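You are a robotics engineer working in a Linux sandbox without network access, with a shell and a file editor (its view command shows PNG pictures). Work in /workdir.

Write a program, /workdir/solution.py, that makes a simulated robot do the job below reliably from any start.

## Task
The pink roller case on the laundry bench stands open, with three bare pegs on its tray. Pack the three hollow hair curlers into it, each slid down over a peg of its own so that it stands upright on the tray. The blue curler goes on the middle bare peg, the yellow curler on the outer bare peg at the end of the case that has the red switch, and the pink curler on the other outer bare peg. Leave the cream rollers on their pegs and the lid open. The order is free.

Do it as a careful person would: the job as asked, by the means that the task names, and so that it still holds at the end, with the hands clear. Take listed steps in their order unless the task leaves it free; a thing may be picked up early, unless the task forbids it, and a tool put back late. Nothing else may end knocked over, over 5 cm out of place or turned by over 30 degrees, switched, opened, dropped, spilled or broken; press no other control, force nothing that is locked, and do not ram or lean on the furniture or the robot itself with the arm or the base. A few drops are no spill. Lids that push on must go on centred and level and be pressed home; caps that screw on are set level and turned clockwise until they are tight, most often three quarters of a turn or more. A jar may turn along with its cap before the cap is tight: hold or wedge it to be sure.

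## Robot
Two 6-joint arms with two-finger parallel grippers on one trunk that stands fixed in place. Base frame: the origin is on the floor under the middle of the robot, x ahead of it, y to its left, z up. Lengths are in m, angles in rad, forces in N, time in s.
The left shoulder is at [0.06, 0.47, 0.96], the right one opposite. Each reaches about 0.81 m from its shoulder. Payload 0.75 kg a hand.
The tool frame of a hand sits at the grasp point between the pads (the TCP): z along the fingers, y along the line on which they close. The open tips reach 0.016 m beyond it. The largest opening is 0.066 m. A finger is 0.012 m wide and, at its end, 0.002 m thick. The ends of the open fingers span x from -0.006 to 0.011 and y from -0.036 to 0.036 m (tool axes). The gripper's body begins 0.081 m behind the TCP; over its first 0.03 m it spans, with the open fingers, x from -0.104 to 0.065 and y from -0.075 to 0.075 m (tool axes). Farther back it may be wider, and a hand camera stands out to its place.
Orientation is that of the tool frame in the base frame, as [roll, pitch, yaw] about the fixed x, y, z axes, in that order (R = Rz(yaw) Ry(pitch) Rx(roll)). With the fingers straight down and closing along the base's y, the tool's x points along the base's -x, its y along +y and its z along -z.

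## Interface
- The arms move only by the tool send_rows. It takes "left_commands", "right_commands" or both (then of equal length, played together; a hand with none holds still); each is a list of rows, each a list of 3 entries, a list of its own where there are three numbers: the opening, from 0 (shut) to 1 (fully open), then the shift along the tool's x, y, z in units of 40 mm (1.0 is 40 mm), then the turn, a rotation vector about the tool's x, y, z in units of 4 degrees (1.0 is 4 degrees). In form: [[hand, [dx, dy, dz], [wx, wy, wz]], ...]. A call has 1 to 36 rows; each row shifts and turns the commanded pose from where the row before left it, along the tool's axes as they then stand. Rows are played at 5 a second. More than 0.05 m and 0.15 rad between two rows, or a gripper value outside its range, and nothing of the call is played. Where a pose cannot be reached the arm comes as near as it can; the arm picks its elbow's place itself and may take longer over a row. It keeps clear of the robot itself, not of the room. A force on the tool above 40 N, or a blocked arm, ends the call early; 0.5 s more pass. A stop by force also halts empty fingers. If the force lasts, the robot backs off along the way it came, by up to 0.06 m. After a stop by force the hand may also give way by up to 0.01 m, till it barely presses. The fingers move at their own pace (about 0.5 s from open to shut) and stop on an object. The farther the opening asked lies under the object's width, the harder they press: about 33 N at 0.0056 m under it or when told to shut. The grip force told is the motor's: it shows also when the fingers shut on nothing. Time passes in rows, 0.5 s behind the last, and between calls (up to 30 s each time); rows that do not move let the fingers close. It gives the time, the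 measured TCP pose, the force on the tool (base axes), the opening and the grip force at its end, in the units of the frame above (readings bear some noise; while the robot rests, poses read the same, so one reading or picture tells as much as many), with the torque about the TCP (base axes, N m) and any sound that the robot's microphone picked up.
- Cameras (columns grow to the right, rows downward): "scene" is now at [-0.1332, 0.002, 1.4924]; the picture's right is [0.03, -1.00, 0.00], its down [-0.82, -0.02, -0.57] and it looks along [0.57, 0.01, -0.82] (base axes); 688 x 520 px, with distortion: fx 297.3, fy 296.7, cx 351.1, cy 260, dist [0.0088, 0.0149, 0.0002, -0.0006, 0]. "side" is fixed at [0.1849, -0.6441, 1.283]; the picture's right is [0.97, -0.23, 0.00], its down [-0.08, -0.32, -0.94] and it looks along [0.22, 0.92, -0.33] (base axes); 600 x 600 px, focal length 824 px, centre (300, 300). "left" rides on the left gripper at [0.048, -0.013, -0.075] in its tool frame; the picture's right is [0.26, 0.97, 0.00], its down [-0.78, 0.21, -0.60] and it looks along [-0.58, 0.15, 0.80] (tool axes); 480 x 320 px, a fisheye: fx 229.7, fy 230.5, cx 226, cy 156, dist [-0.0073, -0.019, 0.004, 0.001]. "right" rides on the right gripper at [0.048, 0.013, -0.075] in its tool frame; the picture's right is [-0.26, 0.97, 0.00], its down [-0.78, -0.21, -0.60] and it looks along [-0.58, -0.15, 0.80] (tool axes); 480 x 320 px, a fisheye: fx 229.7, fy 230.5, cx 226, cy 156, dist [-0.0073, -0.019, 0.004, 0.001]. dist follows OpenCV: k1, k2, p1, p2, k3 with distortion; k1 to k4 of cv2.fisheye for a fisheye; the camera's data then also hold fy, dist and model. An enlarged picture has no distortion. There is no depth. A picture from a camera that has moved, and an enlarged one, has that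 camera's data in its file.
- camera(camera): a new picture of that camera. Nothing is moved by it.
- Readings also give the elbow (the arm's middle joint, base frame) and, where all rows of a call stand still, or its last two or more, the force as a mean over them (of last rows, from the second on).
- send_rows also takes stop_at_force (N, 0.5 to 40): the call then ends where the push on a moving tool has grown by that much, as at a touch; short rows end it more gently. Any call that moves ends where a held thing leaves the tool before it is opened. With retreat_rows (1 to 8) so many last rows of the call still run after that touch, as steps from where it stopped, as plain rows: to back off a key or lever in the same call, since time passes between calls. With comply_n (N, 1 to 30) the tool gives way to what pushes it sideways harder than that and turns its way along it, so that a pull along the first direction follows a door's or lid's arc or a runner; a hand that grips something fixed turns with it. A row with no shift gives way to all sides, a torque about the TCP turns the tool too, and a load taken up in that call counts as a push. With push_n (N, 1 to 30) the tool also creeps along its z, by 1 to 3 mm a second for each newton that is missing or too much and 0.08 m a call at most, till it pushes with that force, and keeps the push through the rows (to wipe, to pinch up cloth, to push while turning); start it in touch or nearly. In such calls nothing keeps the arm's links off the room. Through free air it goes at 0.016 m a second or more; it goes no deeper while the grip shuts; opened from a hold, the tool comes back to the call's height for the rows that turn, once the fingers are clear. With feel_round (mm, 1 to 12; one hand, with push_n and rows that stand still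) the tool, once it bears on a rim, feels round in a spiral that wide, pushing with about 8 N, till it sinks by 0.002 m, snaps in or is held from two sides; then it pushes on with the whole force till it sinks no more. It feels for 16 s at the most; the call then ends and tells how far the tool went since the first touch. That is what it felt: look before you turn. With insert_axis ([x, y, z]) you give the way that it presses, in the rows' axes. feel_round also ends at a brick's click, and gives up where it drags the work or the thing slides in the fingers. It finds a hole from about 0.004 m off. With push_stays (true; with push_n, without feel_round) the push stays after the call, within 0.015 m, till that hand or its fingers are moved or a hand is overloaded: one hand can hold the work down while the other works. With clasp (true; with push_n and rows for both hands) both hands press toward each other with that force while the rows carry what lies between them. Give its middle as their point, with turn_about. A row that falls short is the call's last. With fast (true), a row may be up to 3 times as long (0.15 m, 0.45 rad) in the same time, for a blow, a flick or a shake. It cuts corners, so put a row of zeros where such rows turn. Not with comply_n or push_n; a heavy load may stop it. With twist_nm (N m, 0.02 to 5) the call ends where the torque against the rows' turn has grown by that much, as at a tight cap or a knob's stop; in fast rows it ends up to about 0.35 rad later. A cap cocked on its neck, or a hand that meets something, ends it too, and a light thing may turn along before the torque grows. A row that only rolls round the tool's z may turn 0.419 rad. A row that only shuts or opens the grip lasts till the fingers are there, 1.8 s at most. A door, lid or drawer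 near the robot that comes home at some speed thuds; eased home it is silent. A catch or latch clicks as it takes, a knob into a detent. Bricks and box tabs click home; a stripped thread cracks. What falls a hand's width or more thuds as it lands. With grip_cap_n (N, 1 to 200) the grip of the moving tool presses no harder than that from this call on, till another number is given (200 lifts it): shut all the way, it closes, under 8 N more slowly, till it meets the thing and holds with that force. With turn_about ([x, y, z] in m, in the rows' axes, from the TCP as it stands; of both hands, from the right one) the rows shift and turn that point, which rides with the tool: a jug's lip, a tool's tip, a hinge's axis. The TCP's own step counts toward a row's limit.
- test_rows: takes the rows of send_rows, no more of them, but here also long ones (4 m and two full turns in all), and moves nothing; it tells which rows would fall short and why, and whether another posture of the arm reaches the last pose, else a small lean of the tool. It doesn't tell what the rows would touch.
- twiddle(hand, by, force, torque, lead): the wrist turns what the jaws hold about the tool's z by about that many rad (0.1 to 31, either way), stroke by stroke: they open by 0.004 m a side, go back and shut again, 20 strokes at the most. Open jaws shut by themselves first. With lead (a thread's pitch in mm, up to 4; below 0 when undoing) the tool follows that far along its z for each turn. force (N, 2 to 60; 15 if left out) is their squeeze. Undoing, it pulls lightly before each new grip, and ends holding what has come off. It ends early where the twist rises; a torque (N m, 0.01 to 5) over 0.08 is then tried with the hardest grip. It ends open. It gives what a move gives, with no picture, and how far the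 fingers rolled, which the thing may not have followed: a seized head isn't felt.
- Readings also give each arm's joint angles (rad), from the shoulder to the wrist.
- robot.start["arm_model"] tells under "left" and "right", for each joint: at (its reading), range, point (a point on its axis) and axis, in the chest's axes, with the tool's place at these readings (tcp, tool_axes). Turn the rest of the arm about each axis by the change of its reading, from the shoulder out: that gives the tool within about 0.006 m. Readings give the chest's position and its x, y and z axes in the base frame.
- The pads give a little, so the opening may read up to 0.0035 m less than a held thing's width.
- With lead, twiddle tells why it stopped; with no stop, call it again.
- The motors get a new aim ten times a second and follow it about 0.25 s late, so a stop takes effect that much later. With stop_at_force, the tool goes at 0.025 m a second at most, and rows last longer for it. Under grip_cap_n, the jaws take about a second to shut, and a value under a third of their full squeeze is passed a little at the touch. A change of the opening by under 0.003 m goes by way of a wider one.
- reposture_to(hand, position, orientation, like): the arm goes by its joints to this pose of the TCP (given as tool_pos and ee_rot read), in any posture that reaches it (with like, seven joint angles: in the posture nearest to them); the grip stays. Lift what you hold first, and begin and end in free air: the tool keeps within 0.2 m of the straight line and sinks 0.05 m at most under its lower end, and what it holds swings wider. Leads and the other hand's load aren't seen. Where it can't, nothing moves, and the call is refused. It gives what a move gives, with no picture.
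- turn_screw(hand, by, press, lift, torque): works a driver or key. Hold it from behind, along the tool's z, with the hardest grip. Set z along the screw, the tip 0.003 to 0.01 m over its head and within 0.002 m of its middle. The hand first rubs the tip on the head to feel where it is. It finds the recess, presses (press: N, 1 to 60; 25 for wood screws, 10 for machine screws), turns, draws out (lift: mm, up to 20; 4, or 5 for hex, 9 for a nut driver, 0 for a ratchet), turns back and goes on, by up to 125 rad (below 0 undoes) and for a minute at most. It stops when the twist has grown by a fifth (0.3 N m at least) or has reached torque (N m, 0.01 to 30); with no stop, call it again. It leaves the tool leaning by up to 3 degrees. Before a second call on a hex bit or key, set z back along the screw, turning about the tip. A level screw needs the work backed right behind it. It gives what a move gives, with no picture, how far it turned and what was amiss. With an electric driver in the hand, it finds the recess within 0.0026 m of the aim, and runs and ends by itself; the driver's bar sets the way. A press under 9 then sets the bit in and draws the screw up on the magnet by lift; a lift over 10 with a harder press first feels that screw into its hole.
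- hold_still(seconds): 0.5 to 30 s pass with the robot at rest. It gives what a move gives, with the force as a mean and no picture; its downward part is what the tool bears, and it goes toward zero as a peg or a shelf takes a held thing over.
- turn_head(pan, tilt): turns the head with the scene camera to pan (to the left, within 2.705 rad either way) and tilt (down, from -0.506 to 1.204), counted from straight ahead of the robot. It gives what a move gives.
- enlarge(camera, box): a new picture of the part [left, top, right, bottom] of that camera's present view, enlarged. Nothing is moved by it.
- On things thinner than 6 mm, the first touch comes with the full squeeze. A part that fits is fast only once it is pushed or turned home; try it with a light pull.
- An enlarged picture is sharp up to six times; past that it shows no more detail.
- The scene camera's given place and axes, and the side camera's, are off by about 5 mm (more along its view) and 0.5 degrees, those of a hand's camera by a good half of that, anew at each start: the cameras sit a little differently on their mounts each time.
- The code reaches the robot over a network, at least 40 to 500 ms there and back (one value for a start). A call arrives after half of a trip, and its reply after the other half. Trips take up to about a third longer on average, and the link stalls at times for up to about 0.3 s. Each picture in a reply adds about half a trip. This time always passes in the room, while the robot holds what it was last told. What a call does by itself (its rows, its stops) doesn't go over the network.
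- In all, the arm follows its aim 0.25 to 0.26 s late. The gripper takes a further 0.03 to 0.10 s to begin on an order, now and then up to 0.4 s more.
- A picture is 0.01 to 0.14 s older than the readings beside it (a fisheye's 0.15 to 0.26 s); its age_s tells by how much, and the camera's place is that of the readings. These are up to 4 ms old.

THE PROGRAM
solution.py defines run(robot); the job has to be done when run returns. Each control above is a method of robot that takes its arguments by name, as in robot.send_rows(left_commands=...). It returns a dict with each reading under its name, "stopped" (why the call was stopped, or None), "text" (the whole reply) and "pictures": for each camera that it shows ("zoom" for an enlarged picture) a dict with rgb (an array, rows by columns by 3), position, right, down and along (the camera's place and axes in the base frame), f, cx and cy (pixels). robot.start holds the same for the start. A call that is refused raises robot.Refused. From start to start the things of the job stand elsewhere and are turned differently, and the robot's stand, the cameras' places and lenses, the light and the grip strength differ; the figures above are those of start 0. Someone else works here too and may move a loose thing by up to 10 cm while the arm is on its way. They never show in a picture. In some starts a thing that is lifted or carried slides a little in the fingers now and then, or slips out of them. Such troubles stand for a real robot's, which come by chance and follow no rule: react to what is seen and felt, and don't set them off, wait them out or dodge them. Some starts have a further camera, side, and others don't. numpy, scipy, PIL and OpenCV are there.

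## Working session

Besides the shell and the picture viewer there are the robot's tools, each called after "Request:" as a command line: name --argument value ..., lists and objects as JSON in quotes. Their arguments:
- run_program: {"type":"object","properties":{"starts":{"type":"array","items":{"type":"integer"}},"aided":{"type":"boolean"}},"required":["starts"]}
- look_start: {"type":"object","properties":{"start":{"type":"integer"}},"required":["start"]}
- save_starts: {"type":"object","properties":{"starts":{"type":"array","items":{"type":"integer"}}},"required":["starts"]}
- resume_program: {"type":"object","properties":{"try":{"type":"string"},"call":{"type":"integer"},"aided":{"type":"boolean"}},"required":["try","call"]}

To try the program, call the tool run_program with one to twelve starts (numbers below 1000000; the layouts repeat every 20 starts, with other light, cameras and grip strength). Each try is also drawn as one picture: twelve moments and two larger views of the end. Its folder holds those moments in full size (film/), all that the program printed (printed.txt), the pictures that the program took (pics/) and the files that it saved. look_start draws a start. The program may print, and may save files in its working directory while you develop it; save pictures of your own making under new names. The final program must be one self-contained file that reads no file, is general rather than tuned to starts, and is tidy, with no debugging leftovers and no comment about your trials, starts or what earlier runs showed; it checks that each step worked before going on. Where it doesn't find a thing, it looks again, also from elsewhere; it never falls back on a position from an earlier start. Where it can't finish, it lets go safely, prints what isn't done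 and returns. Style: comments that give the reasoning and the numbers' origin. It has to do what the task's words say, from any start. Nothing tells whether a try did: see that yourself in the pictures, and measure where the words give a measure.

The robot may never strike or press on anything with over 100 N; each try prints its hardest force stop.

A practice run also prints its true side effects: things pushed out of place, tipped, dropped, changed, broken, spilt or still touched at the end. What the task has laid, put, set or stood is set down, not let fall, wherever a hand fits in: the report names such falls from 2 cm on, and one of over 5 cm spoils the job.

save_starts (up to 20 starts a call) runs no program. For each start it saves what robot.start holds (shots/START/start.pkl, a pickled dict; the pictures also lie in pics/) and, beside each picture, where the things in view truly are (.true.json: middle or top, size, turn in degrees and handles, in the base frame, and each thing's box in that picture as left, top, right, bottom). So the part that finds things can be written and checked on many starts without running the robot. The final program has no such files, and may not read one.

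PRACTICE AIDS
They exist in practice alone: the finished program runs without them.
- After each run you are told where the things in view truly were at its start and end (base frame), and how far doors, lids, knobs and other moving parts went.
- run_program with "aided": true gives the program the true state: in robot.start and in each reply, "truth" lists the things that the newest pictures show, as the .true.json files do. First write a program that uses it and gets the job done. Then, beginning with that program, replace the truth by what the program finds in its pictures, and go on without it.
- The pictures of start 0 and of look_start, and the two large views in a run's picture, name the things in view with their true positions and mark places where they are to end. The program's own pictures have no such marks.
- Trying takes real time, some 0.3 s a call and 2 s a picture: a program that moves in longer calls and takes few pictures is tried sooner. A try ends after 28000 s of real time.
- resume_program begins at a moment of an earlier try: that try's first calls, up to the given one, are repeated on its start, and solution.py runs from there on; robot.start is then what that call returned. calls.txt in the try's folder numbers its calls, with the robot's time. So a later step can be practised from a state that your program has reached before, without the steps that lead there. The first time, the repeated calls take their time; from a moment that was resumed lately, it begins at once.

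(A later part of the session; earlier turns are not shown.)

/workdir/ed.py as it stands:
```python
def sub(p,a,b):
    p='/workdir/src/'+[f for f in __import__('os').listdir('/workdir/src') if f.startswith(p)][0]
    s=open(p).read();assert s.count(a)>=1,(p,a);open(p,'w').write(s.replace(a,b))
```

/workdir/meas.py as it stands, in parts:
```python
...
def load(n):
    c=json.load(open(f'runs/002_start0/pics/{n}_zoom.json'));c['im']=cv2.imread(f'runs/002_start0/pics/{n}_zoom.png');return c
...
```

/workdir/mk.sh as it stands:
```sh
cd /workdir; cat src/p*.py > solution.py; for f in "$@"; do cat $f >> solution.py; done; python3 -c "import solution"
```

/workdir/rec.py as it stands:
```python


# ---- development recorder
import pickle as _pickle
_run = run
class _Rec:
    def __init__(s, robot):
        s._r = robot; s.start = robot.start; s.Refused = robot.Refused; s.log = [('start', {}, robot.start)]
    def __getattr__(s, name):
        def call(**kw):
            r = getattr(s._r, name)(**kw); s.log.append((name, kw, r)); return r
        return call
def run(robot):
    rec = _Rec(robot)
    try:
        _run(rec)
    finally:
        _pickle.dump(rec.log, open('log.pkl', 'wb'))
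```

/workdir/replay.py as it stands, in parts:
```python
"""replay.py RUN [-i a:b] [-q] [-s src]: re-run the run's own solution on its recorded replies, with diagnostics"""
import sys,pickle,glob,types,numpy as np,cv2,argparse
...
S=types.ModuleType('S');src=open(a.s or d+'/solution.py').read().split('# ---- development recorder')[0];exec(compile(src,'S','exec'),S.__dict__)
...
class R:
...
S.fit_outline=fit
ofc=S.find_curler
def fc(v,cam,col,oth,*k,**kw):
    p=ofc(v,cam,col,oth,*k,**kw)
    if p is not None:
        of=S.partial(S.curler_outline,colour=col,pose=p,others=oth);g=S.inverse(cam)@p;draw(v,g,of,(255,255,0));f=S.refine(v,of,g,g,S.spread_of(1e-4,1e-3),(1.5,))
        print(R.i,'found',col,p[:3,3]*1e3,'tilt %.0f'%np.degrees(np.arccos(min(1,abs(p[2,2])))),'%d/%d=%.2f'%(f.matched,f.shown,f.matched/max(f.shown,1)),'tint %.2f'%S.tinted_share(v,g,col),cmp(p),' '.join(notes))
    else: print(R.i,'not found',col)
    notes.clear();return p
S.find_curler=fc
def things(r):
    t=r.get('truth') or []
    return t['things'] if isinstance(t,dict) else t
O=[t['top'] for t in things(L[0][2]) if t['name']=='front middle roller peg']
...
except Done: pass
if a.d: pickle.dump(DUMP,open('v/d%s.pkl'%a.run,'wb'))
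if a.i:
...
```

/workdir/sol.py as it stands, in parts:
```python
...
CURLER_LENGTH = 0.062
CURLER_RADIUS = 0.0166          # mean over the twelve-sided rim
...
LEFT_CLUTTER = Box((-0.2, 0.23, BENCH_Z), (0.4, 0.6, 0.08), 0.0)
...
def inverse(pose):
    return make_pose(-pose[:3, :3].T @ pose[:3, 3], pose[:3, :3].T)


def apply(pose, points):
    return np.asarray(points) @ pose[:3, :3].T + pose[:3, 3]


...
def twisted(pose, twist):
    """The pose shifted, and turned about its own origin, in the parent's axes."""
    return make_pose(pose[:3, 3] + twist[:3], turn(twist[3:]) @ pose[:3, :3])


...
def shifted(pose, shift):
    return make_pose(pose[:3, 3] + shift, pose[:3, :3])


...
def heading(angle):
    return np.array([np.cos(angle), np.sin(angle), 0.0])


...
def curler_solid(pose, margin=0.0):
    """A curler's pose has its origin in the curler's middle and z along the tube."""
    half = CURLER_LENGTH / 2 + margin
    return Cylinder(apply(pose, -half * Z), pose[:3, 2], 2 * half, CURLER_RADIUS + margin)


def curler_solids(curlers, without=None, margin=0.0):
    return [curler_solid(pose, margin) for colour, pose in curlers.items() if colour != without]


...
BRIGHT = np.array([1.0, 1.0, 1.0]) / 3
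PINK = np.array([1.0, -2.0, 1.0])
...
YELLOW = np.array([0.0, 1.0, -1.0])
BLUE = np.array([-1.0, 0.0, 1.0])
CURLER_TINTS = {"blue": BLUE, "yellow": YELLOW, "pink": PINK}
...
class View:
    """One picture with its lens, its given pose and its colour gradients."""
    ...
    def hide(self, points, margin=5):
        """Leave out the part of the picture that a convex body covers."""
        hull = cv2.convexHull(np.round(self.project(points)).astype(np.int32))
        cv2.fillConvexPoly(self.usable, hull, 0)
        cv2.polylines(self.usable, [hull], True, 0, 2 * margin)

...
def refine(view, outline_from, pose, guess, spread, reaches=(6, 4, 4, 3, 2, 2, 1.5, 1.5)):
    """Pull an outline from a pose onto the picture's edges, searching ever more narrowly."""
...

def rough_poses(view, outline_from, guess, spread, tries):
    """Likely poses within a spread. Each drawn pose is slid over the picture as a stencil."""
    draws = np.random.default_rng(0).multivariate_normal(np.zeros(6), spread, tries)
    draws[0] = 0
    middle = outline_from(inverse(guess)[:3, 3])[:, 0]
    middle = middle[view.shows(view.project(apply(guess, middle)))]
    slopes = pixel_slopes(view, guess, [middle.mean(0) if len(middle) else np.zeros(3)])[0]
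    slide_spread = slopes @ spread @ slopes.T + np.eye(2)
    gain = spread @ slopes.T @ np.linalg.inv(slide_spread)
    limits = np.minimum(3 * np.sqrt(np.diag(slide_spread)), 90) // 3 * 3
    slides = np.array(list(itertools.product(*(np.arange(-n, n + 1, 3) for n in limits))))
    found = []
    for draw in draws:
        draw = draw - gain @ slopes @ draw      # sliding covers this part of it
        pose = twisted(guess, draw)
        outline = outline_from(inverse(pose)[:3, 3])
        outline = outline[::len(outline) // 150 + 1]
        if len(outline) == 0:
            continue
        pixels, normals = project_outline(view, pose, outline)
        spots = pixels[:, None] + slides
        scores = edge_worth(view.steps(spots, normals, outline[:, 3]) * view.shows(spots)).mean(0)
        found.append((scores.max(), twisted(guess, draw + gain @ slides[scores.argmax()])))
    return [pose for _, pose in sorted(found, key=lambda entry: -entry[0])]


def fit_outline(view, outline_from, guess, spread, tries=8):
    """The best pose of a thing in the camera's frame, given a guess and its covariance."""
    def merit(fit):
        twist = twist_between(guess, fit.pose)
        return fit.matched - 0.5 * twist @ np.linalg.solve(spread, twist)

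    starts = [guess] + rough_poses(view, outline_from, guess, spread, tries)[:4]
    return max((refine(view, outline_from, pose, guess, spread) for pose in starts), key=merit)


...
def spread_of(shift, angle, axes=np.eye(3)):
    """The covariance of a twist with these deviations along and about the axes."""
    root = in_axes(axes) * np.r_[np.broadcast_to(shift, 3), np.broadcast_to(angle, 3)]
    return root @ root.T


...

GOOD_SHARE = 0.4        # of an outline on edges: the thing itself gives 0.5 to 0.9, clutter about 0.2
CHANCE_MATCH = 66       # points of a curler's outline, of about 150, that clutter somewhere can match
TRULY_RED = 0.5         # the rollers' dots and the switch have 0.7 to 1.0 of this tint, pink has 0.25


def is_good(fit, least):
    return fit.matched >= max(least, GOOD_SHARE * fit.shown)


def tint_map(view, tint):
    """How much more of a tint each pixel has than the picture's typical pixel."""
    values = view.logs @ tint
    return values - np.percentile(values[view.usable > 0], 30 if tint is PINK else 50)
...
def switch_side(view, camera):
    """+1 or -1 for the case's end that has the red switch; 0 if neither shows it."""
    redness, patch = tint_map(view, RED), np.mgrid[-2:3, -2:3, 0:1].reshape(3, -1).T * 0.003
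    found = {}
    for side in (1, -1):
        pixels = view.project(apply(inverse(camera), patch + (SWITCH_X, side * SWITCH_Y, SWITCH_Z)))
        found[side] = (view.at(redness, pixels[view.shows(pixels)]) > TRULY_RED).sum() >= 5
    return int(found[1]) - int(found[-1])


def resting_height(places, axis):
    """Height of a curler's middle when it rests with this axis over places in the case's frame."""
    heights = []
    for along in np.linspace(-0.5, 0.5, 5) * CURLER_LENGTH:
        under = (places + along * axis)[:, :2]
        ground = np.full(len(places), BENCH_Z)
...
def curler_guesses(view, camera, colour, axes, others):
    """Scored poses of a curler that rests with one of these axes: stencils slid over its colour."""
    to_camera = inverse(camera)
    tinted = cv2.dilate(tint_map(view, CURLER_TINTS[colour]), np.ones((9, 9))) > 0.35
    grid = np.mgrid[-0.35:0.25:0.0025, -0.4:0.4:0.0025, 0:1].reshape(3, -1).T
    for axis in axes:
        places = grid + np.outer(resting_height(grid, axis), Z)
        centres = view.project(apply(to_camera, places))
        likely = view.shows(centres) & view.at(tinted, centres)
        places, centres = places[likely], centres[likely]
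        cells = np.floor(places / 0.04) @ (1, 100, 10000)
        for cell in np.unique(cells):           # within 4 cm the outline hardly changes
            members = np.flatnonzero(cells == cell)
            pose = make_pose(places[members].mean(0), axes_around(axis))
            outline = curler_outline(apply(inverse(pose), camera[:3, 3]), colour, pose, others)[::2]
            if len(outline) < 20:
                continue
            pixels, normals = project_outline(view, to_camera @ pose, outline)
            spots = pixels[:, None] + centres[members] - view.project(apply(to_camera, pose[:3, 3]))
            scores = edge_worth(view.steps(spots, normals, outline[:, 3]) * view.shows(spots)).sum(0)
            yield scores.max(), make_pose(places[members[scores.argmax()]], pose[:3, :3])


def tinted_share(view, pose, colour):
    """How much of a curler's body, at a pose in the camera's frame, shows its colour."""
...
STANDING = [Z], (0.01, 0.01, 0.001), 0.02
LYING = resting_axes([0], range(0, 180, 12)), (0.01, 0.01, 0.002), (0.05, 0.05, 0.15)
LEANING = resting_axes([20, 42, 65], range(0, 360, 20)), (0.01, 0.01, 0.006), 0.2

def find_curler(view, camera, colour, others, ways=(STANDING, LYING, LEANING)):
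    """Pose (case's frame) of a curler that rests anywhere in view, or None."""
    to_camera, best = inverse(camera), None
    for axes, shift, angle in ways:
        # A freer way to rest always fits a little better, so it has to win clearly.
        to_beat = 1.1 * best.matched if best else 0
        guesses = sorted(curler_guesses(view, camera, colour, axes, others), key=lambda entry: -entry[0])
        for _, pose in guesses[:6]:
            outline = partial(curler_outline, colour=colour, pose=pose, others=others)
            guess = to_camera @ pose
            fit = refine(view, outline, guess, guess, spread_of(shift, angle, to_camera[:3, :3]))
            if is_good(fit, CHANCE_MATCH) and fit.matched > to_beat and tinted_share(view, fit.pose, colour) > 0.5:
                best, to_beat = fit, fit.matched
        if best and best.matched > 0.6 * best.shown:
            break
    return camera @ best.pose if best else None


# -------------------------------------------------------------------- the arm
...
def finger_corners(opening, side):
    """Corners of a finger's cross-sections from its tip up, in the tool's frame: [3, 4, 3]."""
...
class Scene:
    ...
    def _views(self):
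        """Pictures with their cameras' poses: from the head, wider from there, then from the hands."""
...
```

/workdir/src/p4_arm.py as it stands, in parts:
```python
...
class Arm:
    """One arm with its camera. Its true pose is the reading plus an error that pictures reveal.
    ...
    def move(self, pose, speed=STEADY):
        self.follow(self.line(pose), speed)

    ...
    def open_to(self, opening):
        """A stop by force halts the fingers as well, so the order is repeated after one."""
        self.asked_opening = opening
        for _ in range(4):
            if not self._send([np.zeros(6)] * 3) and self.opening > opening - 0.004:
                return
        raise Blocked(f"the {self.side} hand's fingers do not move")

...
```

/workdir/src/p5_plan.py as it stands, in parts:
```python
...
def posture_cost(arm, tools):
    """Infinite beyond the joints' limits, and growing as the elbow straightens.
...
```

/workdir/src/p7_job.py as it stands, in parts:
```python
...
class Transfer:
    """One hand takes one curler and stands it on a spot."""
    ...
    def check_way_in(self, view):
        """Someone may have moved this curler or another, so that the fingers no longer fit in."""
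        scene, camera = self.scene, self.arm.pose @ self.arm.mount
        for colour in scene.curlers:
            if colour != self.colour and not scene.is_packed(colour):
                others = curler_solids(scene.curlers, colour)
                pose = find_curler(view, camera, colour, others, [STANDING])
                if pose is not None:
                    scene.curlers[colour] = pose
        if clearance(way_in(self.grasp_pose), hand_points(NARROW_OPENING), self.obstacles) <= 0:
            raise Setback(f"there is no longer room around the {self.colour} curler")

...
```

```bash
cd /workdir; python3 - <<'E'
s=open('replay.py').read()
s=s.replace("ofc=S.find_curler\n","FN='_find' if hasattr(S,'_find') else 'find_curler';ofc=getattr(S,FN);FD=[]\n").replace("S.find_curler=fc","setattr(S,FN,fc)")
s=s.replace("    p=ofc(v,cam,col,oth,*k,**kw)\n","    p=ofc(v,cam,col,oth,*k,**kw)\n    if a.d and O and not (FD and FD[-1]['i']==R.i): FD.append(dict(i=R.i,pic=list(R.last['pictures'].values())[0],usable=v.usable,cam=cam,truth=[(np.array(t['centre'])-O[0],t['tilt']) for t in things(R.last) if t['name']=='hair curler']))\n")
s=s.replace("if a.d: pickle.dump(DUMP,","if a.d: pickle.dump(FD,open('v/f%s.pkl'%a.run,'wb'));pickle.dump(DUMP,")
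open('replay.py','w').write(s)
E
export OMP_NUM_THREADS=1 OPENBLAS_NUM_THREADS=1
python3 replay.py 10_117 -d -i 16,18,21 -z 1.3 -o v/a.png | grep -E "^(16|18|21) " | cut -c1-150 & python3 replay.py 10_118 -d -i 36,38,41 -z 1.3 -o v/b.png | grep -E "^(36|38|41) " | cut -c1-150; wait; python3 -c "
import cv2,numpy as np;cv2.imwrite('v/a.png',np.vstack([cv2.imread('v/a.png'),cv2.imread('v/b.png')]))"
```

```text
36 found yellow [-120.4 -139.8 -10.5] tilt 59 50/120=0.42 tint 1.00 est-true [ -9.4  30.2  -1.5] true tilt 0 case 201/367=0.55
38 not found yellow
41 found yellow [-110.9 -170.6  -9.1] tilt 1 71/154=0.46 tint 1.00 est-true [  0.1  -0.6  -0.1] true tilt 0 fing 93/108=0.86 case 310/576=0.54
16 found blue [-62.6 256.4  -4.7] tilt 90 65/154=0.43 tint 0.96 est-true [ 51.4 337.4   4.3] true tilt 0 fing 85/108=0.79 case 248/398=0.62
18 found blue [169.2 262.0  -2.3] tilt 86 71/154=0.47 tint 0.96 est-true [283.2 343.0   6.7] true tilt 0 case 321/581=0.55
21 found blue [-18.9 -162.0 -10.1] tilt 0 128/154=0.84 tint 1.00 est-true [  0.1   0.0  -1.1] true tilt 0 case 262/401=0.65
```

View /workdir/v/a.png

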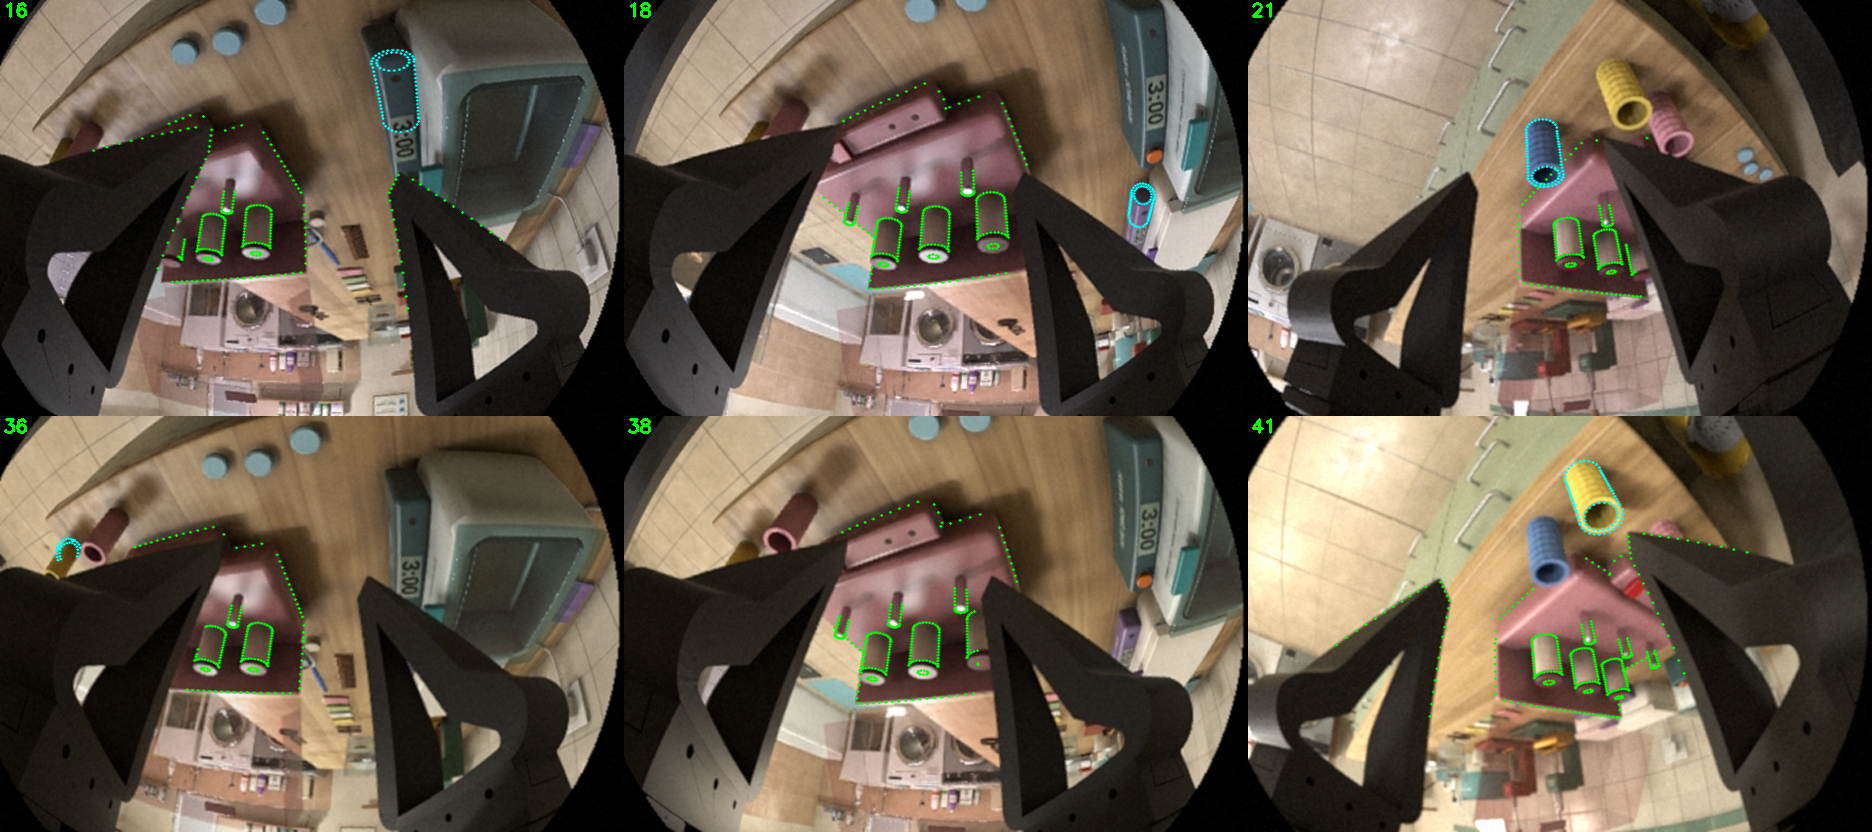

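```bash
cd /workdir; python3 - <<'E'
from ed import sub
sub('p3',"""GOOD_SHARE = 0.4        # of an outline on edges: the thing itself gives 0.5 to 0.9, clutter about 0.2
CHANCE_MATCH = 66       # points of a curler's outline, of about 150, that clutter somewhere can match
TRULY_RED = 0.5         # the rollers' dots and the switch have 0.7 to 1.0 of this tint, pink has 0.25
""","""# A thing puts 0.5 to 0.9 of its outline on edges. Clutter gives about 0.2 at any one place, but
# somewhere in a whole picture it matches up to half of a curler, or 65 of its 150 points.
GOOD_SHARE, SURE_SHARE, CHANCE_MATCH = 0.4, 0.6, 65
TRULY_RED = 0.5         # the rollers' dots and the switch have 0.7 to 1.0 of this tint, pink 0.25
""")
sub('p3',"""    return fit.matched >= max(least, GOOD_SHARE * fit.shown)
""","""    return fit.matched >= max(least, GOOD_SHARE * fit.shown)


def is_sure(fit):
    return fit is not None and fit.matched > max(CHANCE_MATCH, SURE_SHARE * fit.shown)
""")
sub('p3',"""    grid = np.mgrid[-0.35:0.25:0.0025, -0.4:0.4:0.0025, 0:1].reshape(3, -1).T
""","""    leftmost = LEFT_CLUTTER.low[1] - CURLER_RADIUS
    grid = np.mgrid[-0.3:0.25:0.0025, -0.35:leftmost:0.0025, 0:1].reshape(3, -1).T
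""")
s=open('src/p3_search.py').read()
s=s[:s.index('def find_curler')]+'''def find_curler(view, camera, colour, others, ways=(STANDING, LYING, LEANING)):
    """The best fit, with its pose in the case's frame, of a curler that rests anywhere in view."""
    to_camera, best = inverse(camera), None
    for axes, shift, angle in ways:
        # A freer way to rest always fits a little better, so it has to win clearly.
        to_beat = 1.1 * best.matched if best else 0.75 * CHANCE_MATCH
        for pose in best_scored(curler_guesses(view, camera, colour, axes, others), 6):
            outline = partial(curler_outline, colour=colour, pose=pose, others=others)
            guess = to_camera @ pose
            fit = refine(view, outline, guess, guess, spread_of(shift, angle, to_camera[:3, :3]))
            if is_good(fit, to_beat) and tinted_share(view, fit.pose, colour) > 0.5:
                best, to_beat = fit._replace(pose=camera @ fit.pose), fit.matched
        if is_sure(best):
            break
    return best


'''
open('src/p3_search.py','w').write(s)
sub('p2',"""    return [pose for _, pose in sorted(found, key=lambda entry: -entry[0])]
""","""    return best_scored(found, 4)
""")
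sub('p2',"tries)[:4]","tries)")
sub('p2',"""def rough_poses(""",'''def best_scored(scored_poses, count):
    return [pose for _, pose in sorted(scored_poses, key=lambda entry: -entry[0])[:count]]


def rough_poses(''')
sub('p6',"""        found = {}
        for view, camera in self._views():
            for colour in CURLER_TINTS:
                if colour not in found:
                    pose = find_curler(view, camera, colour, curler_solids(found))
                    if pose is not None:
                        found[colour] = pose
            self.curlers = found
            if len(found) == len(CURLER_TINTS):
                break
        for colour, pose in found.items():
""","""        fits = dict.fromkeys(CURLER_TINTS)
        for view, camera in self._views():
            for colour, best in fits.items():
                if not is_sure(best):
                    others = [curler_solid(fit.pose) for fit in fits.values() if is_sure(fit)]
                    fit = find_curler(view, camera, colour, others)
                    if fit and (not best or is_sure(fit) or fit.matched > best.matched):
                        fits[colour] = fit
            self.curlers = {colour: fit.pose for colour, fit in fits.items() if fit}
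            if all(map(is_sure, fits.values())):
                break
        for colour, pose in self.curlers.items():
""")
sub('p7',"""                pose = find_curler(view, camera, colour, others, [STANDING])
                if pose is not None:
                    scene.curlers[colour] = pose
""","""                fit = find_curler(view, camera, colour, others, [STANDING])
                if is_sure(fit):
                    scene.curlers[colour] = fit.pose
""")
s=open('replay.py').read()
s=s.replace("    if p is not None:\n        of=","    p0=p;p=getattr(p,'pose',p)\n    if p is not None:\n        of=").replace("    notes.clear();return p\n","    notes.clear();return p0\n").replace(";f=S.refine(v,of,g,g,S.spread_of(1e-4,1e-3),(1.5,))",";f=p0 if p0 is not p else S.refine(v,of,g,g,S.spread_of(1e-4,1e-3),(1.5,))")
open('replay.py','w').write(s)
E
cat > t17.py <<'E'
from dev import *
import sol
D=[d for f in sorted(glob.glob('v/d8_*.pkl')+glob.glob('v/d10_*.pkl')) for d in pickle.load(open(f,'rb')) if d['args'][0]=='yellow']
np.set_printoptions(formatter={'float':lambda v:'%.2f'%v})
V=[]
for d in D:
    v=View(d['pic'])
    for side in (1,-1): v.hide(apply(inverse(d['mount']),finger_corners(d['opening'],side).reshape(-1,3)))
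    out=[]
    for t in ((0,1,-1),(0,1.5,-1.5),(-.5,1.75,-1.25),(-1,2,-1),(0,2,-2)):
        sol.CURLER_TINTS['yellow']=np.array(t,float);tc=inverse(d['pose']@d['mount']);p=d['out'];o=curler_solids(d['curlers'],'yellow',.002)
        f=refine(v,partial(curler_outline,colour='yellow',pose=p,others=o),tc@p,tc@p,spread_of(.002,.02));r=[f.matched/f.shown]
        g=np.random.default_rng(d['i']);q=shifted(p,.07*heading(g.uniform(0,7)))
        f=fit_outline(v,partial(curler_outline,colour='yellow',pose=q,others=o),tc@q,spread_of(.005,.02));r.append(f.matched/max(f.shown,75));out.append(r)
    V.append(out)
V=np.array(V);h=np.array([d['kind']=='look_at_held' for d in D])
for k in range(V.shape[1]): print(k,'origin',np.percentile(V[~h,k,0],[0,10,50]),'held',np.percentile(V[h,k,0],[0,10,50]),'false',np.percentile(V[:,k,1],[50,90,100]))
E
python3 t17.py
```

```text
0 origin [0.53 0.57 0.68] held [0.47 0.58 0.70] false [0.08 0.19 0.42]
1 origin [0.58 0.63 0.72] held [0.51 0.65 0.74] false [0.10 0.22 0.47]
2 origin [0.60 0.63 0.72] held [0.52 0.59 0.73] false [0.10 0.21 0.45]
3 origin [0.59 0.64 0.69] held [0.52 0.60 0.71] false [0.10 0.22 0.52]
4 origin [0.61 0.65 0.74] held [0.52 0.67 0.75] false [0.11 0.24 0.49]
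```

```bash
cd /workdir; python3 - <<'E'
from ed import sub
sub('p2',"""CURLER_TINTS = {"blue": BLUE, "yellow": YELLOW, "pink": PINK}
""","""CURLER_TINTS = {"blue": BLUE, "yellow": YELLOW, "pink": PINK}
CURLER_EDGES = {"blue": BLUE - 0.4 * BRIGHT,    # in the hand's shadow it is more dark than blue
                "yellow": 1.5 * YELLOW,         # the bench's wood is yellowish too
                "pink": PINK}
""")
sub('p2',"""    half, tint = CURLER_LENGTH / 2 * Z, CURLER_TINTS[colour]
    if colour == "blue":        # in the hand's shadow it is more dark than blue
        tint = tint - 0.4 * BRIGHT
""","""    half, tint = CURLER_LENGTH / 2 * Z, CURLER_EDGES[colour]
""")
E
cat > inj_topple.py <<'E'


# ---- development fault: lets each curler go once, tilted, somewhere along its way
_haul, _send = Transfer.haul, Arm._send
_state = dict(done=set(), armed=False, rng=None)
def haul(self, tool):
    if _state['rng'] is None:
        _state['rng'] = np.random.default_rng(int(np.asarray(self.arm.robot.start['pictures']['scene']['rgb'], np.int64).sum()))
    if self.colour not in _state['done']:
        _state['done'].add(self.colour); _state['armed'] = True
    return _haul(self, tool)
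def send(self, rows):
    if not _state['armed']:
        return _send(self, rows)
    _state['armed'] = False; g = _state['rng']
    n = int(g.integers(len(rows) // 2 - 1, len(rows) - 6))
    _send(self, rows[:n]); print('DROP after', n, 'of', len(rows), np.round(self.pose[:3, 3], 3))
    while True:
        tool = twisted(self.pose, np.r_[0, 0, 0, 0.5 * heading(g.uniform(0, 7))])
        if posture_cost(self, [tool]) < 3: break
    self.move(tool)
    self.open_to(0.05); self.open_to(0.0)
    return 'the held thing left the tool'
Transfer.haul, Arm._send = haul, send
E
sh mk.sh inj_topple.py rec.py
```

```text
(no output)
```

Request:
run_program --starts '[141,145,147,149]' --aided true

```text
start 141: the program ran to its end; ended at 1110 s after 273 calls; force stops 0; side effects: curler tipped; curler was dropped, not set down; picture: runs/011_start141/film.png
truly, at the start (base frame, m): hair curler middle [0.356, -0.015, 0.891], turned -173.0 degrees; front left roller peg top [0.474, 0.16, 0.9], turned -90.0 degrees; hair curler middle [0.429, -0.059, 0.891], turned -8.0 degrees; front middle roller peg top [0.474, 0.09, 0.9], turned -90.0 degrees; hair curler middle [0.35, -0.06, 0.891], turned 180.0 degrees; front right roller peg top [0.474, 0.02, 0.9], turned -90.0 degrees; ultrasonic cleaning tablet middle [0.332, 0.185, 0.864], turned 180.0 degrees; ultrasonic cleaning tablet middle [0.34, 0.225, 0.864], turned 180.0 degrees; ultrasonic cleaning tablet middle [0.328, 0.27, 0.864], turned 180.0 degrees; roller set switch middle [0.414, 0.045, 0.894], turned to -0.0 degrees (shut 0.0, open 20.0); heated roller middle [0.546, 0.16, 0.929], turned -90.0 degrees; heated roller middle [0.546, 0.09, 0.929], turned -90.0 degrees; heated roller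 set middle [0.494, 0.09, 0.917], turned -90.0 degrees; ultrasonic cleaner start button middle [0.51, 0.344, 0.923], slid to -0.0 (shut 0.0, open 0.003); ultrasonic cleaner lid middle [0.45, 0.428, 0.97], turned to -0.0 degrees (shut 0.0, open 105.0); heated roller middle [0.546, 0.02, 0.929], turned -90.0 degrees
truly, at the end (base frame, m): hair curler middle [0.138, -0.123, 0.061], turned 141.0 degrees; front left roller peg top [0.474, 0.16, 0.9], turned -90.0 degrees; hair curler middle [0.475, 0.091, 0.931], turned -160.0 degrees; front middle roller peg top [0.474, 0.09, 0.9], turned -90.0 degrees; hair curler middle [0.476, 0.02, 0.931], turned 179.0 degrees; front right roller peg top [0.474, 0.02, 0.9], turned -90.0 degrees; ultrasonic cleaner lid middle [0.45, 0.428, 0.97], turned to -0.0 degrees (shut 0.0, open 105.0); ultrasonic cleaner middle [0.45, 0.415, 0.912], turned 0.0 degrees; ultrasonic cleaner start button middle [0.51, 0.344, 0.923], slid to -0.0 (shut 0.0, open 0.003); ultrasonic cleaning tablet middle [0.328, 0.27, 0.864], turned 180.0 degrees; ultrasonic cleaning tablet middle [0.34, 0.225, 0.864], turned 180.0 degrees; ultrasonic cleaning tablet middle [0.332, 0.185, 0.864], turned 180.0 degrees; heated roller middle [0.546, 0.16, 0.929], turned -90.0 degrees; ultrasonic cleaner plug middle [0.41, 0.687, 1.0], turned 0.0 degrees; ultrasonic cleaner cord middle [0.418, 0.615, 0.885]; heated roller middle [0.546, 0.09, 0.929], turned -90.0 degrees
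truly, parts that move: roller set switch turns from 0 (shut) to 20 (open) degrees: -0 at the start, -0 to -0 on the way, -0 at the end; ultrasonic cleaner start button slides from 0 (shut) to 3 (open) mm: -0 at the start, -0 to -0 on the way, -0 at the end; ultrasonic cleaner lid turns from 0 (shut) to 105 (open) degrees: -0 at the start, -0 to -0 on the way, -0 at the end; roller set lid turns from 0 (shut) to 115 (open) degrees: 115 at the start, 115 to 115 on the way, 115 at the end; peg drawer slides from 0 (shut) to 320 (open) mm: 0 at the start, 0 to 0 on the way, 0 at the end
DROP after 12 of 21 [-0.018 -0.086  0.107]
Looking again: the blue curler is not in the fingers.
Looking again: there is no longer room around the yellow curler.
DROP after 11 of 20 [-0.07  -0.106  0.11 ]
Looking again: the yellow curler is not in the fingers.
DROP after 17 of 24 [-0.023  0.022  0.1  ]
Looking again: the pink curler is not in the fingers.
Looking again: there is no longer room around the yellow curler.
Looking again: there is no longer room around the yellow curler.
Looking again: the yellow curler is not where it was.
Looking again: there is no longer room around the yellow curler.
Looking again: the yellow curler is not where it was.
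The blue curler stands on its peg.
The yellow curler stands on its peg.
Not done: the pink curler is not on its peg.

start 145: the program ran to its end; ended at 515 s after 165 calls; force stops 0; side effects: curler tipped; curler tipped; curler on the floor; curler was dropped, not set down; curler was dropped, not set down; picture: runs/011_start145/film.png
truly, at the start (base frame, m): hair curler middle [0.352, 0.099, 0.891], turned -107.0 degrees; front left roller peg top [0.474, 0.21, 0.9], turned -90.0 degrees; hair curler middle [0.457, -0.015, 0.891], turned -163.0 degrees; front middle roller peg top [0.474, 0.14, 0.9], turned -90.0 degrees; hair curler middle [0.372, -0.02, 0.891], turned 174.0 degrees; front right roller peg top [0.474, 0.07, 0.9], turned -90.0 degrees; ultrasonic cleaning tablet middle [0.332, 0.235, 0.864], turned 180.0 degrees; roller set switch middle [0.414, 0.095, 0.894], turned to -0.0 degrees (shut 0.0, open 20.0); ultrasonic cleaning tablet middle [0.34, 0.275, 0.864], turned 180.0 degrees; ultrasonic cleaning tablet middle [0.328, 0.32, 0.864], turned 180.0 degrees; heated roller middle [0.546, 0.21, 0.929], turned -90.0 degrees; heated roller middle [0.546, 0.14, 0.929], turned -90.0 degrees; heated roller set middle [0.494, 0.14, 0.917], turned -90.0 degrees; heated roller middle [0.546, 0.07, 0.929], turned -90.0 degrees; roller set lid middle [0.618, 0.14, 1.077], turned to 115.0 degrees (shut 0.0, open 115.0); ultrasonic cleaner start button middle [0.51, 0.394, 0.923], slid to -0.0 (shut 0.0, open 0.003)
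truly, at the end (base frame, m): hair curler middle [-0.101, 0.392, 0.015], turned 96.0 degrees; front left roller peg top [0.474, 0.21, 0.9], turned -90.0 degrees; hair curler middle [-0.252, -0.534, 0.015], turned -173.0 degrees; front middle roller peg top [0.474, 0.14, 0.9], turned -90.0 degrees; hair curler middle [0.475, 0.069, 0.931], turned -75.0 degrees; front right roller peg top [0.474, 0.07, 0.9], turned -90.0 degrees; ultrasonic cleaner lid middle [0.45, 0.478, 0.97], turned to -0.0 degrees (shut 0.0, open 105.0); ultrasonic cleaning tablet middle [0.328, 0.32, 0.864], turned 180.0 degrees; ultrasonic cleaner start button middle [0.51, 0.394, 0.923], slid to -0.0 (shut 0.0, open 0.003); ultrasonic cleaning tablet middle [0.34, 0.275, 0.864], turned 180.0 degrees; ultrasonic cleaner middle [0.45, 0.465, 0.912], turned 0.0 degrees; ultrasonic cleaning tablet middle [0.332, 0.235, 0.864], turned 180.0 degrees; heated roller middle [0.546, 0.21, 0.929], turned -90.0 degrees; roller set switch middle [0.414, 0.095, 0.894], turned to -0.0 degrees (shut 0.0, open 20.0); heated roller middle [0.546, 0.14, 0.929], turned -90.0 degrees; roller set lid middle [0.618, 0.14, 1.077], turned to 115.0 degrees (shut 0.0, open 115.0)
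truly, parts that move: roller set switch turns from 0 (shut) to 20 (open) degrees: -0 at the start, -0 to -0 on the way, -0 at the end; roller set lid turns from 0 (shut) to 115 (open) degrees: 115 at the start, 115 to 115 on the way, 115 at the end; ultrasonic cleaner start button slides from 0 (shut) to 3 (open) mm: -0 at the start, -0 to -0 on the way, -0 at the end; ultrasonic cleaner lid turns from 0 (shut) to 105 (open) degrees: -0 at the start, -0 to -0 on the way, -0 at the end; peg drawer slides from 0 (shut) to 320 (open) mm: 0 at the start, 0 to 0 on the way, 0 at the end
DROP after 10 of 20 [ 0.    -0.099  0.099]
Looking again: the blue curler is not in the fingers.
DROP after 12 of 19 [-0.046 -0.107  0.109]
Looking again: the yellow curler is not in the fingers.
DROP after 11 of 21 [-0.068 -0.003  0.101]
Looking again: the pink curler is not in the fingers.
Looking again: the pink curler is not where it was.
Looking again: the pink curler is not where it was.
Not done: the blue curler is not on its peg.
The yellow curler stands on its peg.
Not done: the pink curler is not on its peg.

start 147: the program ran to its end; ended at 262 s after 101 calls; force stops 0; side effects: curler tipped; curler tipped; curler tipped; curler on the floor; curler on the floor; curler was dropped, not set down; picture: runs/011_start147/film.png
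truly, at the start (base frame, m): hair curler middle [0.346, -0.001, 0.891], turned 29.0 degrees; front left roller peg top [0.474, 0.11, 0.9], turned -90.0 degrees; hair curler middle [0.451, -0.114, 0.891], turned -25.0 degrees; front middle roller peg top [0.474, 0.04, 0.9], turned -90.0 degrees; hair curler middle [0.365, -0.084, 0.891], turned 161.0 degrees; front right roller peg top [0.474, -0.03, 0.9], turned -90.0 degrees; ultrasonic cleaning tablet middle [0.332, 0.135, 0.864], turned 180.0 degrees; ultrasonic cleaning tablet middle [0.34, 0.175, 0.864], turned 180.0 degrees; roller set switch middle [0.414, -0.005, 0.894], turned to -0.0 degrees (shut 0.0, open 20.0); ultrasonic cleaning tablet middle [0.328, 0.22, 0.864], turned 180.0 degrees; heated roller set middle [0.494, 0.04, 0.917], turned -90.0 degrees; heated roller middle [0.546, 0.11, 0.929], turned -90.0 degrees; heated roller middle [0.546, 0.04, 0.929], turned -90.0 degrees; heated roller middle [0.546, -0.03, 0.929], turned -90.0 degrees; roller set lid middle [0.618, 0.04, 1.077], turned to 115.0 degrees (shut 0.0, open 115.0); ultrasonic cleaner start button middle [0.51, 0.294, 0.923], slid to -0.0 (shut 0.0, open 0.003)
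truly, at the end (base frame, m): hair curler middle [0.346, -0.123, 0.015], turned -163.0 degrees; front left roller peg top [0.474, 0.11, 0.9], turned -90.0 degrees; hair curler middle [0.018, -0.563, 0.015], turned -80.0 degrees; front middle roller peg top [0.474, 0.04, 0.9], turned -90.0 degrees; hair curler middle [0.388, -0.054, 0.875], turned -156.0 degrees; front right roller peg top [0.474, -0.03, 0.9], turned -90.0 degrees; ultrasonic cleaner lid middle [0.45, 0.378, 0.97], turned to -0.0 degrees (shut 0.0, open 105.0); ultrasonic cleaner middle [0.45, 0.365, 0.912], turned 0.0 degrees; ultrasonic cleaner start button middle [0.51, 0.294, 0.923], slid to -0.0 (shut 0.0, open 0.003); ultrasonic cleaning tablet middle [0.328, 0.22, 0.864], turned 180.0 degrees; ultrasonic cleaner plug middle [0.41, 0.637, 1.0], turned 0.0 degrees; ultrasonic cleaning tablet middle [0.34, 0.175, 0.864], turned 180.0 degrees; ultrasonic cleaner cord middle [0.418, 0.565, 0.885]; ultrasonic cleaning tablet middle [0.332, 0.135, 0.864], turned 180.0 degrees; heated roller middle [0.546, 0.11, 0.929], turned -90.0 degrees; lens cloth middle [0.587, 0.581, 0.863], its own corners [[0.647, 0.624, 0.864], [0.548, 0.637, 0.864], [0.528, 0.54, 0.864], [0.627, 0.527, 0.863]], 100% lying open
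truly, parts that move: roller set switch turns from 0 (shut) to 20 (open) degrees: -0 at the start, -0 to -0 on the way, -0 at the end; roller set lid turns from 0 (shut) to 115 (open) degrees: 115 at the start, 115 to 115 on the way, 115 at the end; ultrasonic cleaner start button slides from 0 (shut) to 3 (open) mm: -0 at the start, -0 to -0 on the way, -0 at the end; ultrasonic cleaner lid turns from 0 (shut) to 105 (open) degrees: -0 at the start, -0 to -0 on the way, -0 at the end; peg drawer slides from 0 (shut) to 320 (open) mm: 0 at the start, 0 to 0 on the way, 0 at the end
DROP after 10 of 22 [-0.009 -0.122  0.111]
Looking again: the blue curler is not in the fingers.
DROP after 11 of 18 [-0.05  -0.092  0.105]
Looking again: the yellow curler is not in the fingers.
DROP after 13 of 21 [-0.058  0.034  0.103]
Looking again: the pink curler is not in the fingers.
Not done: the blue curler is not on its peg.
Not done: the yellow curler is not on its peg.
Not done: the pink curler is not on its peg.

start 149: the program ran to its end; ended at 546 s after 183 calls; force stops 0; side effects: curler tipped; curler tipped; curler tipped; curler on the floor; curler on the floor; curler was dropped, not set down; picture: runs/011_start149/film.png
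truly, at the start (base frame, m): hair curler middle [0.414, 0.017, 0.891], turned 84.0 degrees; front left roller peg top [0.524, 0.16, 0.9], turned -90.0 degrees; hair curler middle [0.478, -0.076, 0.891], turned -102.0 degrees; front middle roller peg top [0.524, 0.09, 0.9], turned -90.0 degrees; hair curler middle [0.411, -0.049, 0.891], turned -115.0 degrees; front right roller peg top [0.524, 0.02, 0.9], turned -90.0 degrees; roller set switch middle [0.464, 0.045, 0.894], turned to -0.0 degrees (shut 0.0, open 20.0); ultrasonic cleaning tablet middle [0.382, 0.185, 0.864], turned 180.0 degrees; ultrasonic cleaning tablet middle [0.39, 0.225, 0.864], turned 180.0 degrees; ultrasonic cleaning tablet middle [0.378, 0.27, 0.864], turned 180.0 degrees; heated roller middle [0.596, 0.02, 0.929], turned -90.0 degrees; heated roller set middle [0.544, 0.09, 0.917], turned -90.0 degrees; heated roller middle [0.596, 0.09, 0.929], turned -90.0 degrees; heated roller middle [0.596, 0.16, 0.929], turned -90.0 degrees; roller set lid middle [0.668, 0.09, 1.077], turned to 115.0 degrees (shut 0.0, open 115.0); ultrasonic cleaner lid middle [0.5, 0.428, 0.97], turned to -0.0 degrees (shut 0.0, open 105.0)
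truly, at the end (base frame, m): hair curler middle [0.554, 0.118, 0.915], turned 71.0 degrees; front left roller peg top [0.524, 0.16, 0.9], turned -90.0 degrees; hair curler middle [0.294, -0.408, 0.015], turned -168.0 degrees; front middle roller peg top [0.524, 0.09, 0.9], turned -90.0 degrees; hair curler middle [0.05, -0.612, 0.015], turned -4.0 degrees; front right roller peg top [0.524, 0.02, 0.9], turned -90.0 degrees; ultrasonic cleaner lid middle [0.5, 0.428, 0.97], turned to -0.0 degrees (shut 0.0, open 105.0); ultrasonic cleaning tablet middle [0.378, 0.27, 0.864], turned 180.0 degrees; ultrasonic cleaner middle [0.5, 0.415, 0.912], turned 0.0 degrees; ultrasonic cleaning tablet middle [0.39, 0.225, 0.864], turned 180.0 degrees; ultrasonic cleaner start button middle [0.56, 0.344, 0.923], slid to -0.0 (shut 0.0, open 0.003); ultrasonic cleaning tablet middle [0.382, 0.185, 0.864], turned 180.0 degrees; ultrasonic cleaner plug middle [0.46, 0.687, 1.0], turned 0.0 degrees; ultrasonic cleaner cord middle [0.468, 0.615, 0.885]; heated roller middle [0.596, 0.16, 0.929], turned -90.0 degrees; roller set switch middle [0.464, 0.045, 0.894], turned to -0.0 degrees (shut 0.0, open 20.0)
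truly, parts that move: roller set switch turns from 0 (shut) to 20 (open) degrees: -0 at the start, -0 to -0 on the way, -0 at the end; roller set lid turns from 0 (shut) to 115 (open) degrees: 115 at the start, 115 to 115 on the way, 115 at the end; ultrasonic cleaner lid turns from 0 (shut) to 105 (open) degrees: -0 at the start, -0 to -0 on the way, -0 at the end; ultrasonic cleaner start button slides from 0 (shut) to 3 (open) mm: -0 at the start, -0 to -0 on the way, -0 at the end; peg drawer slides from 0 (shut) to 320 (open) mm: 0 at the start, 0 to 0 on the way, 0 at the end
DROP after 15 of 22 [-0.027  0.021  0.099]
Looking again: the pink curler is not in the fingers.
DROP after 12 of 19 [-0.044 -0.1    0.103]
Looking again: the yellow curler is not in the fingers.
DROP after 11 of 22 [-0.025 -0.109  0.106]
Looking again: the blue curler is not in the fingers.
Looking again: the yellow curler is not where it was.
Looking again: the yellow curler is not where it was.
Looking again: the yellow curler is not where it was.
Looking again: the yellow curler is not where it was.
Looking again: the yellow curler is not where it was.
Not done: the blue curler is not on its peg.
Not done: the yellow curler is not seen on its peg.
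Not done: the pink curler is not on its peg.
```

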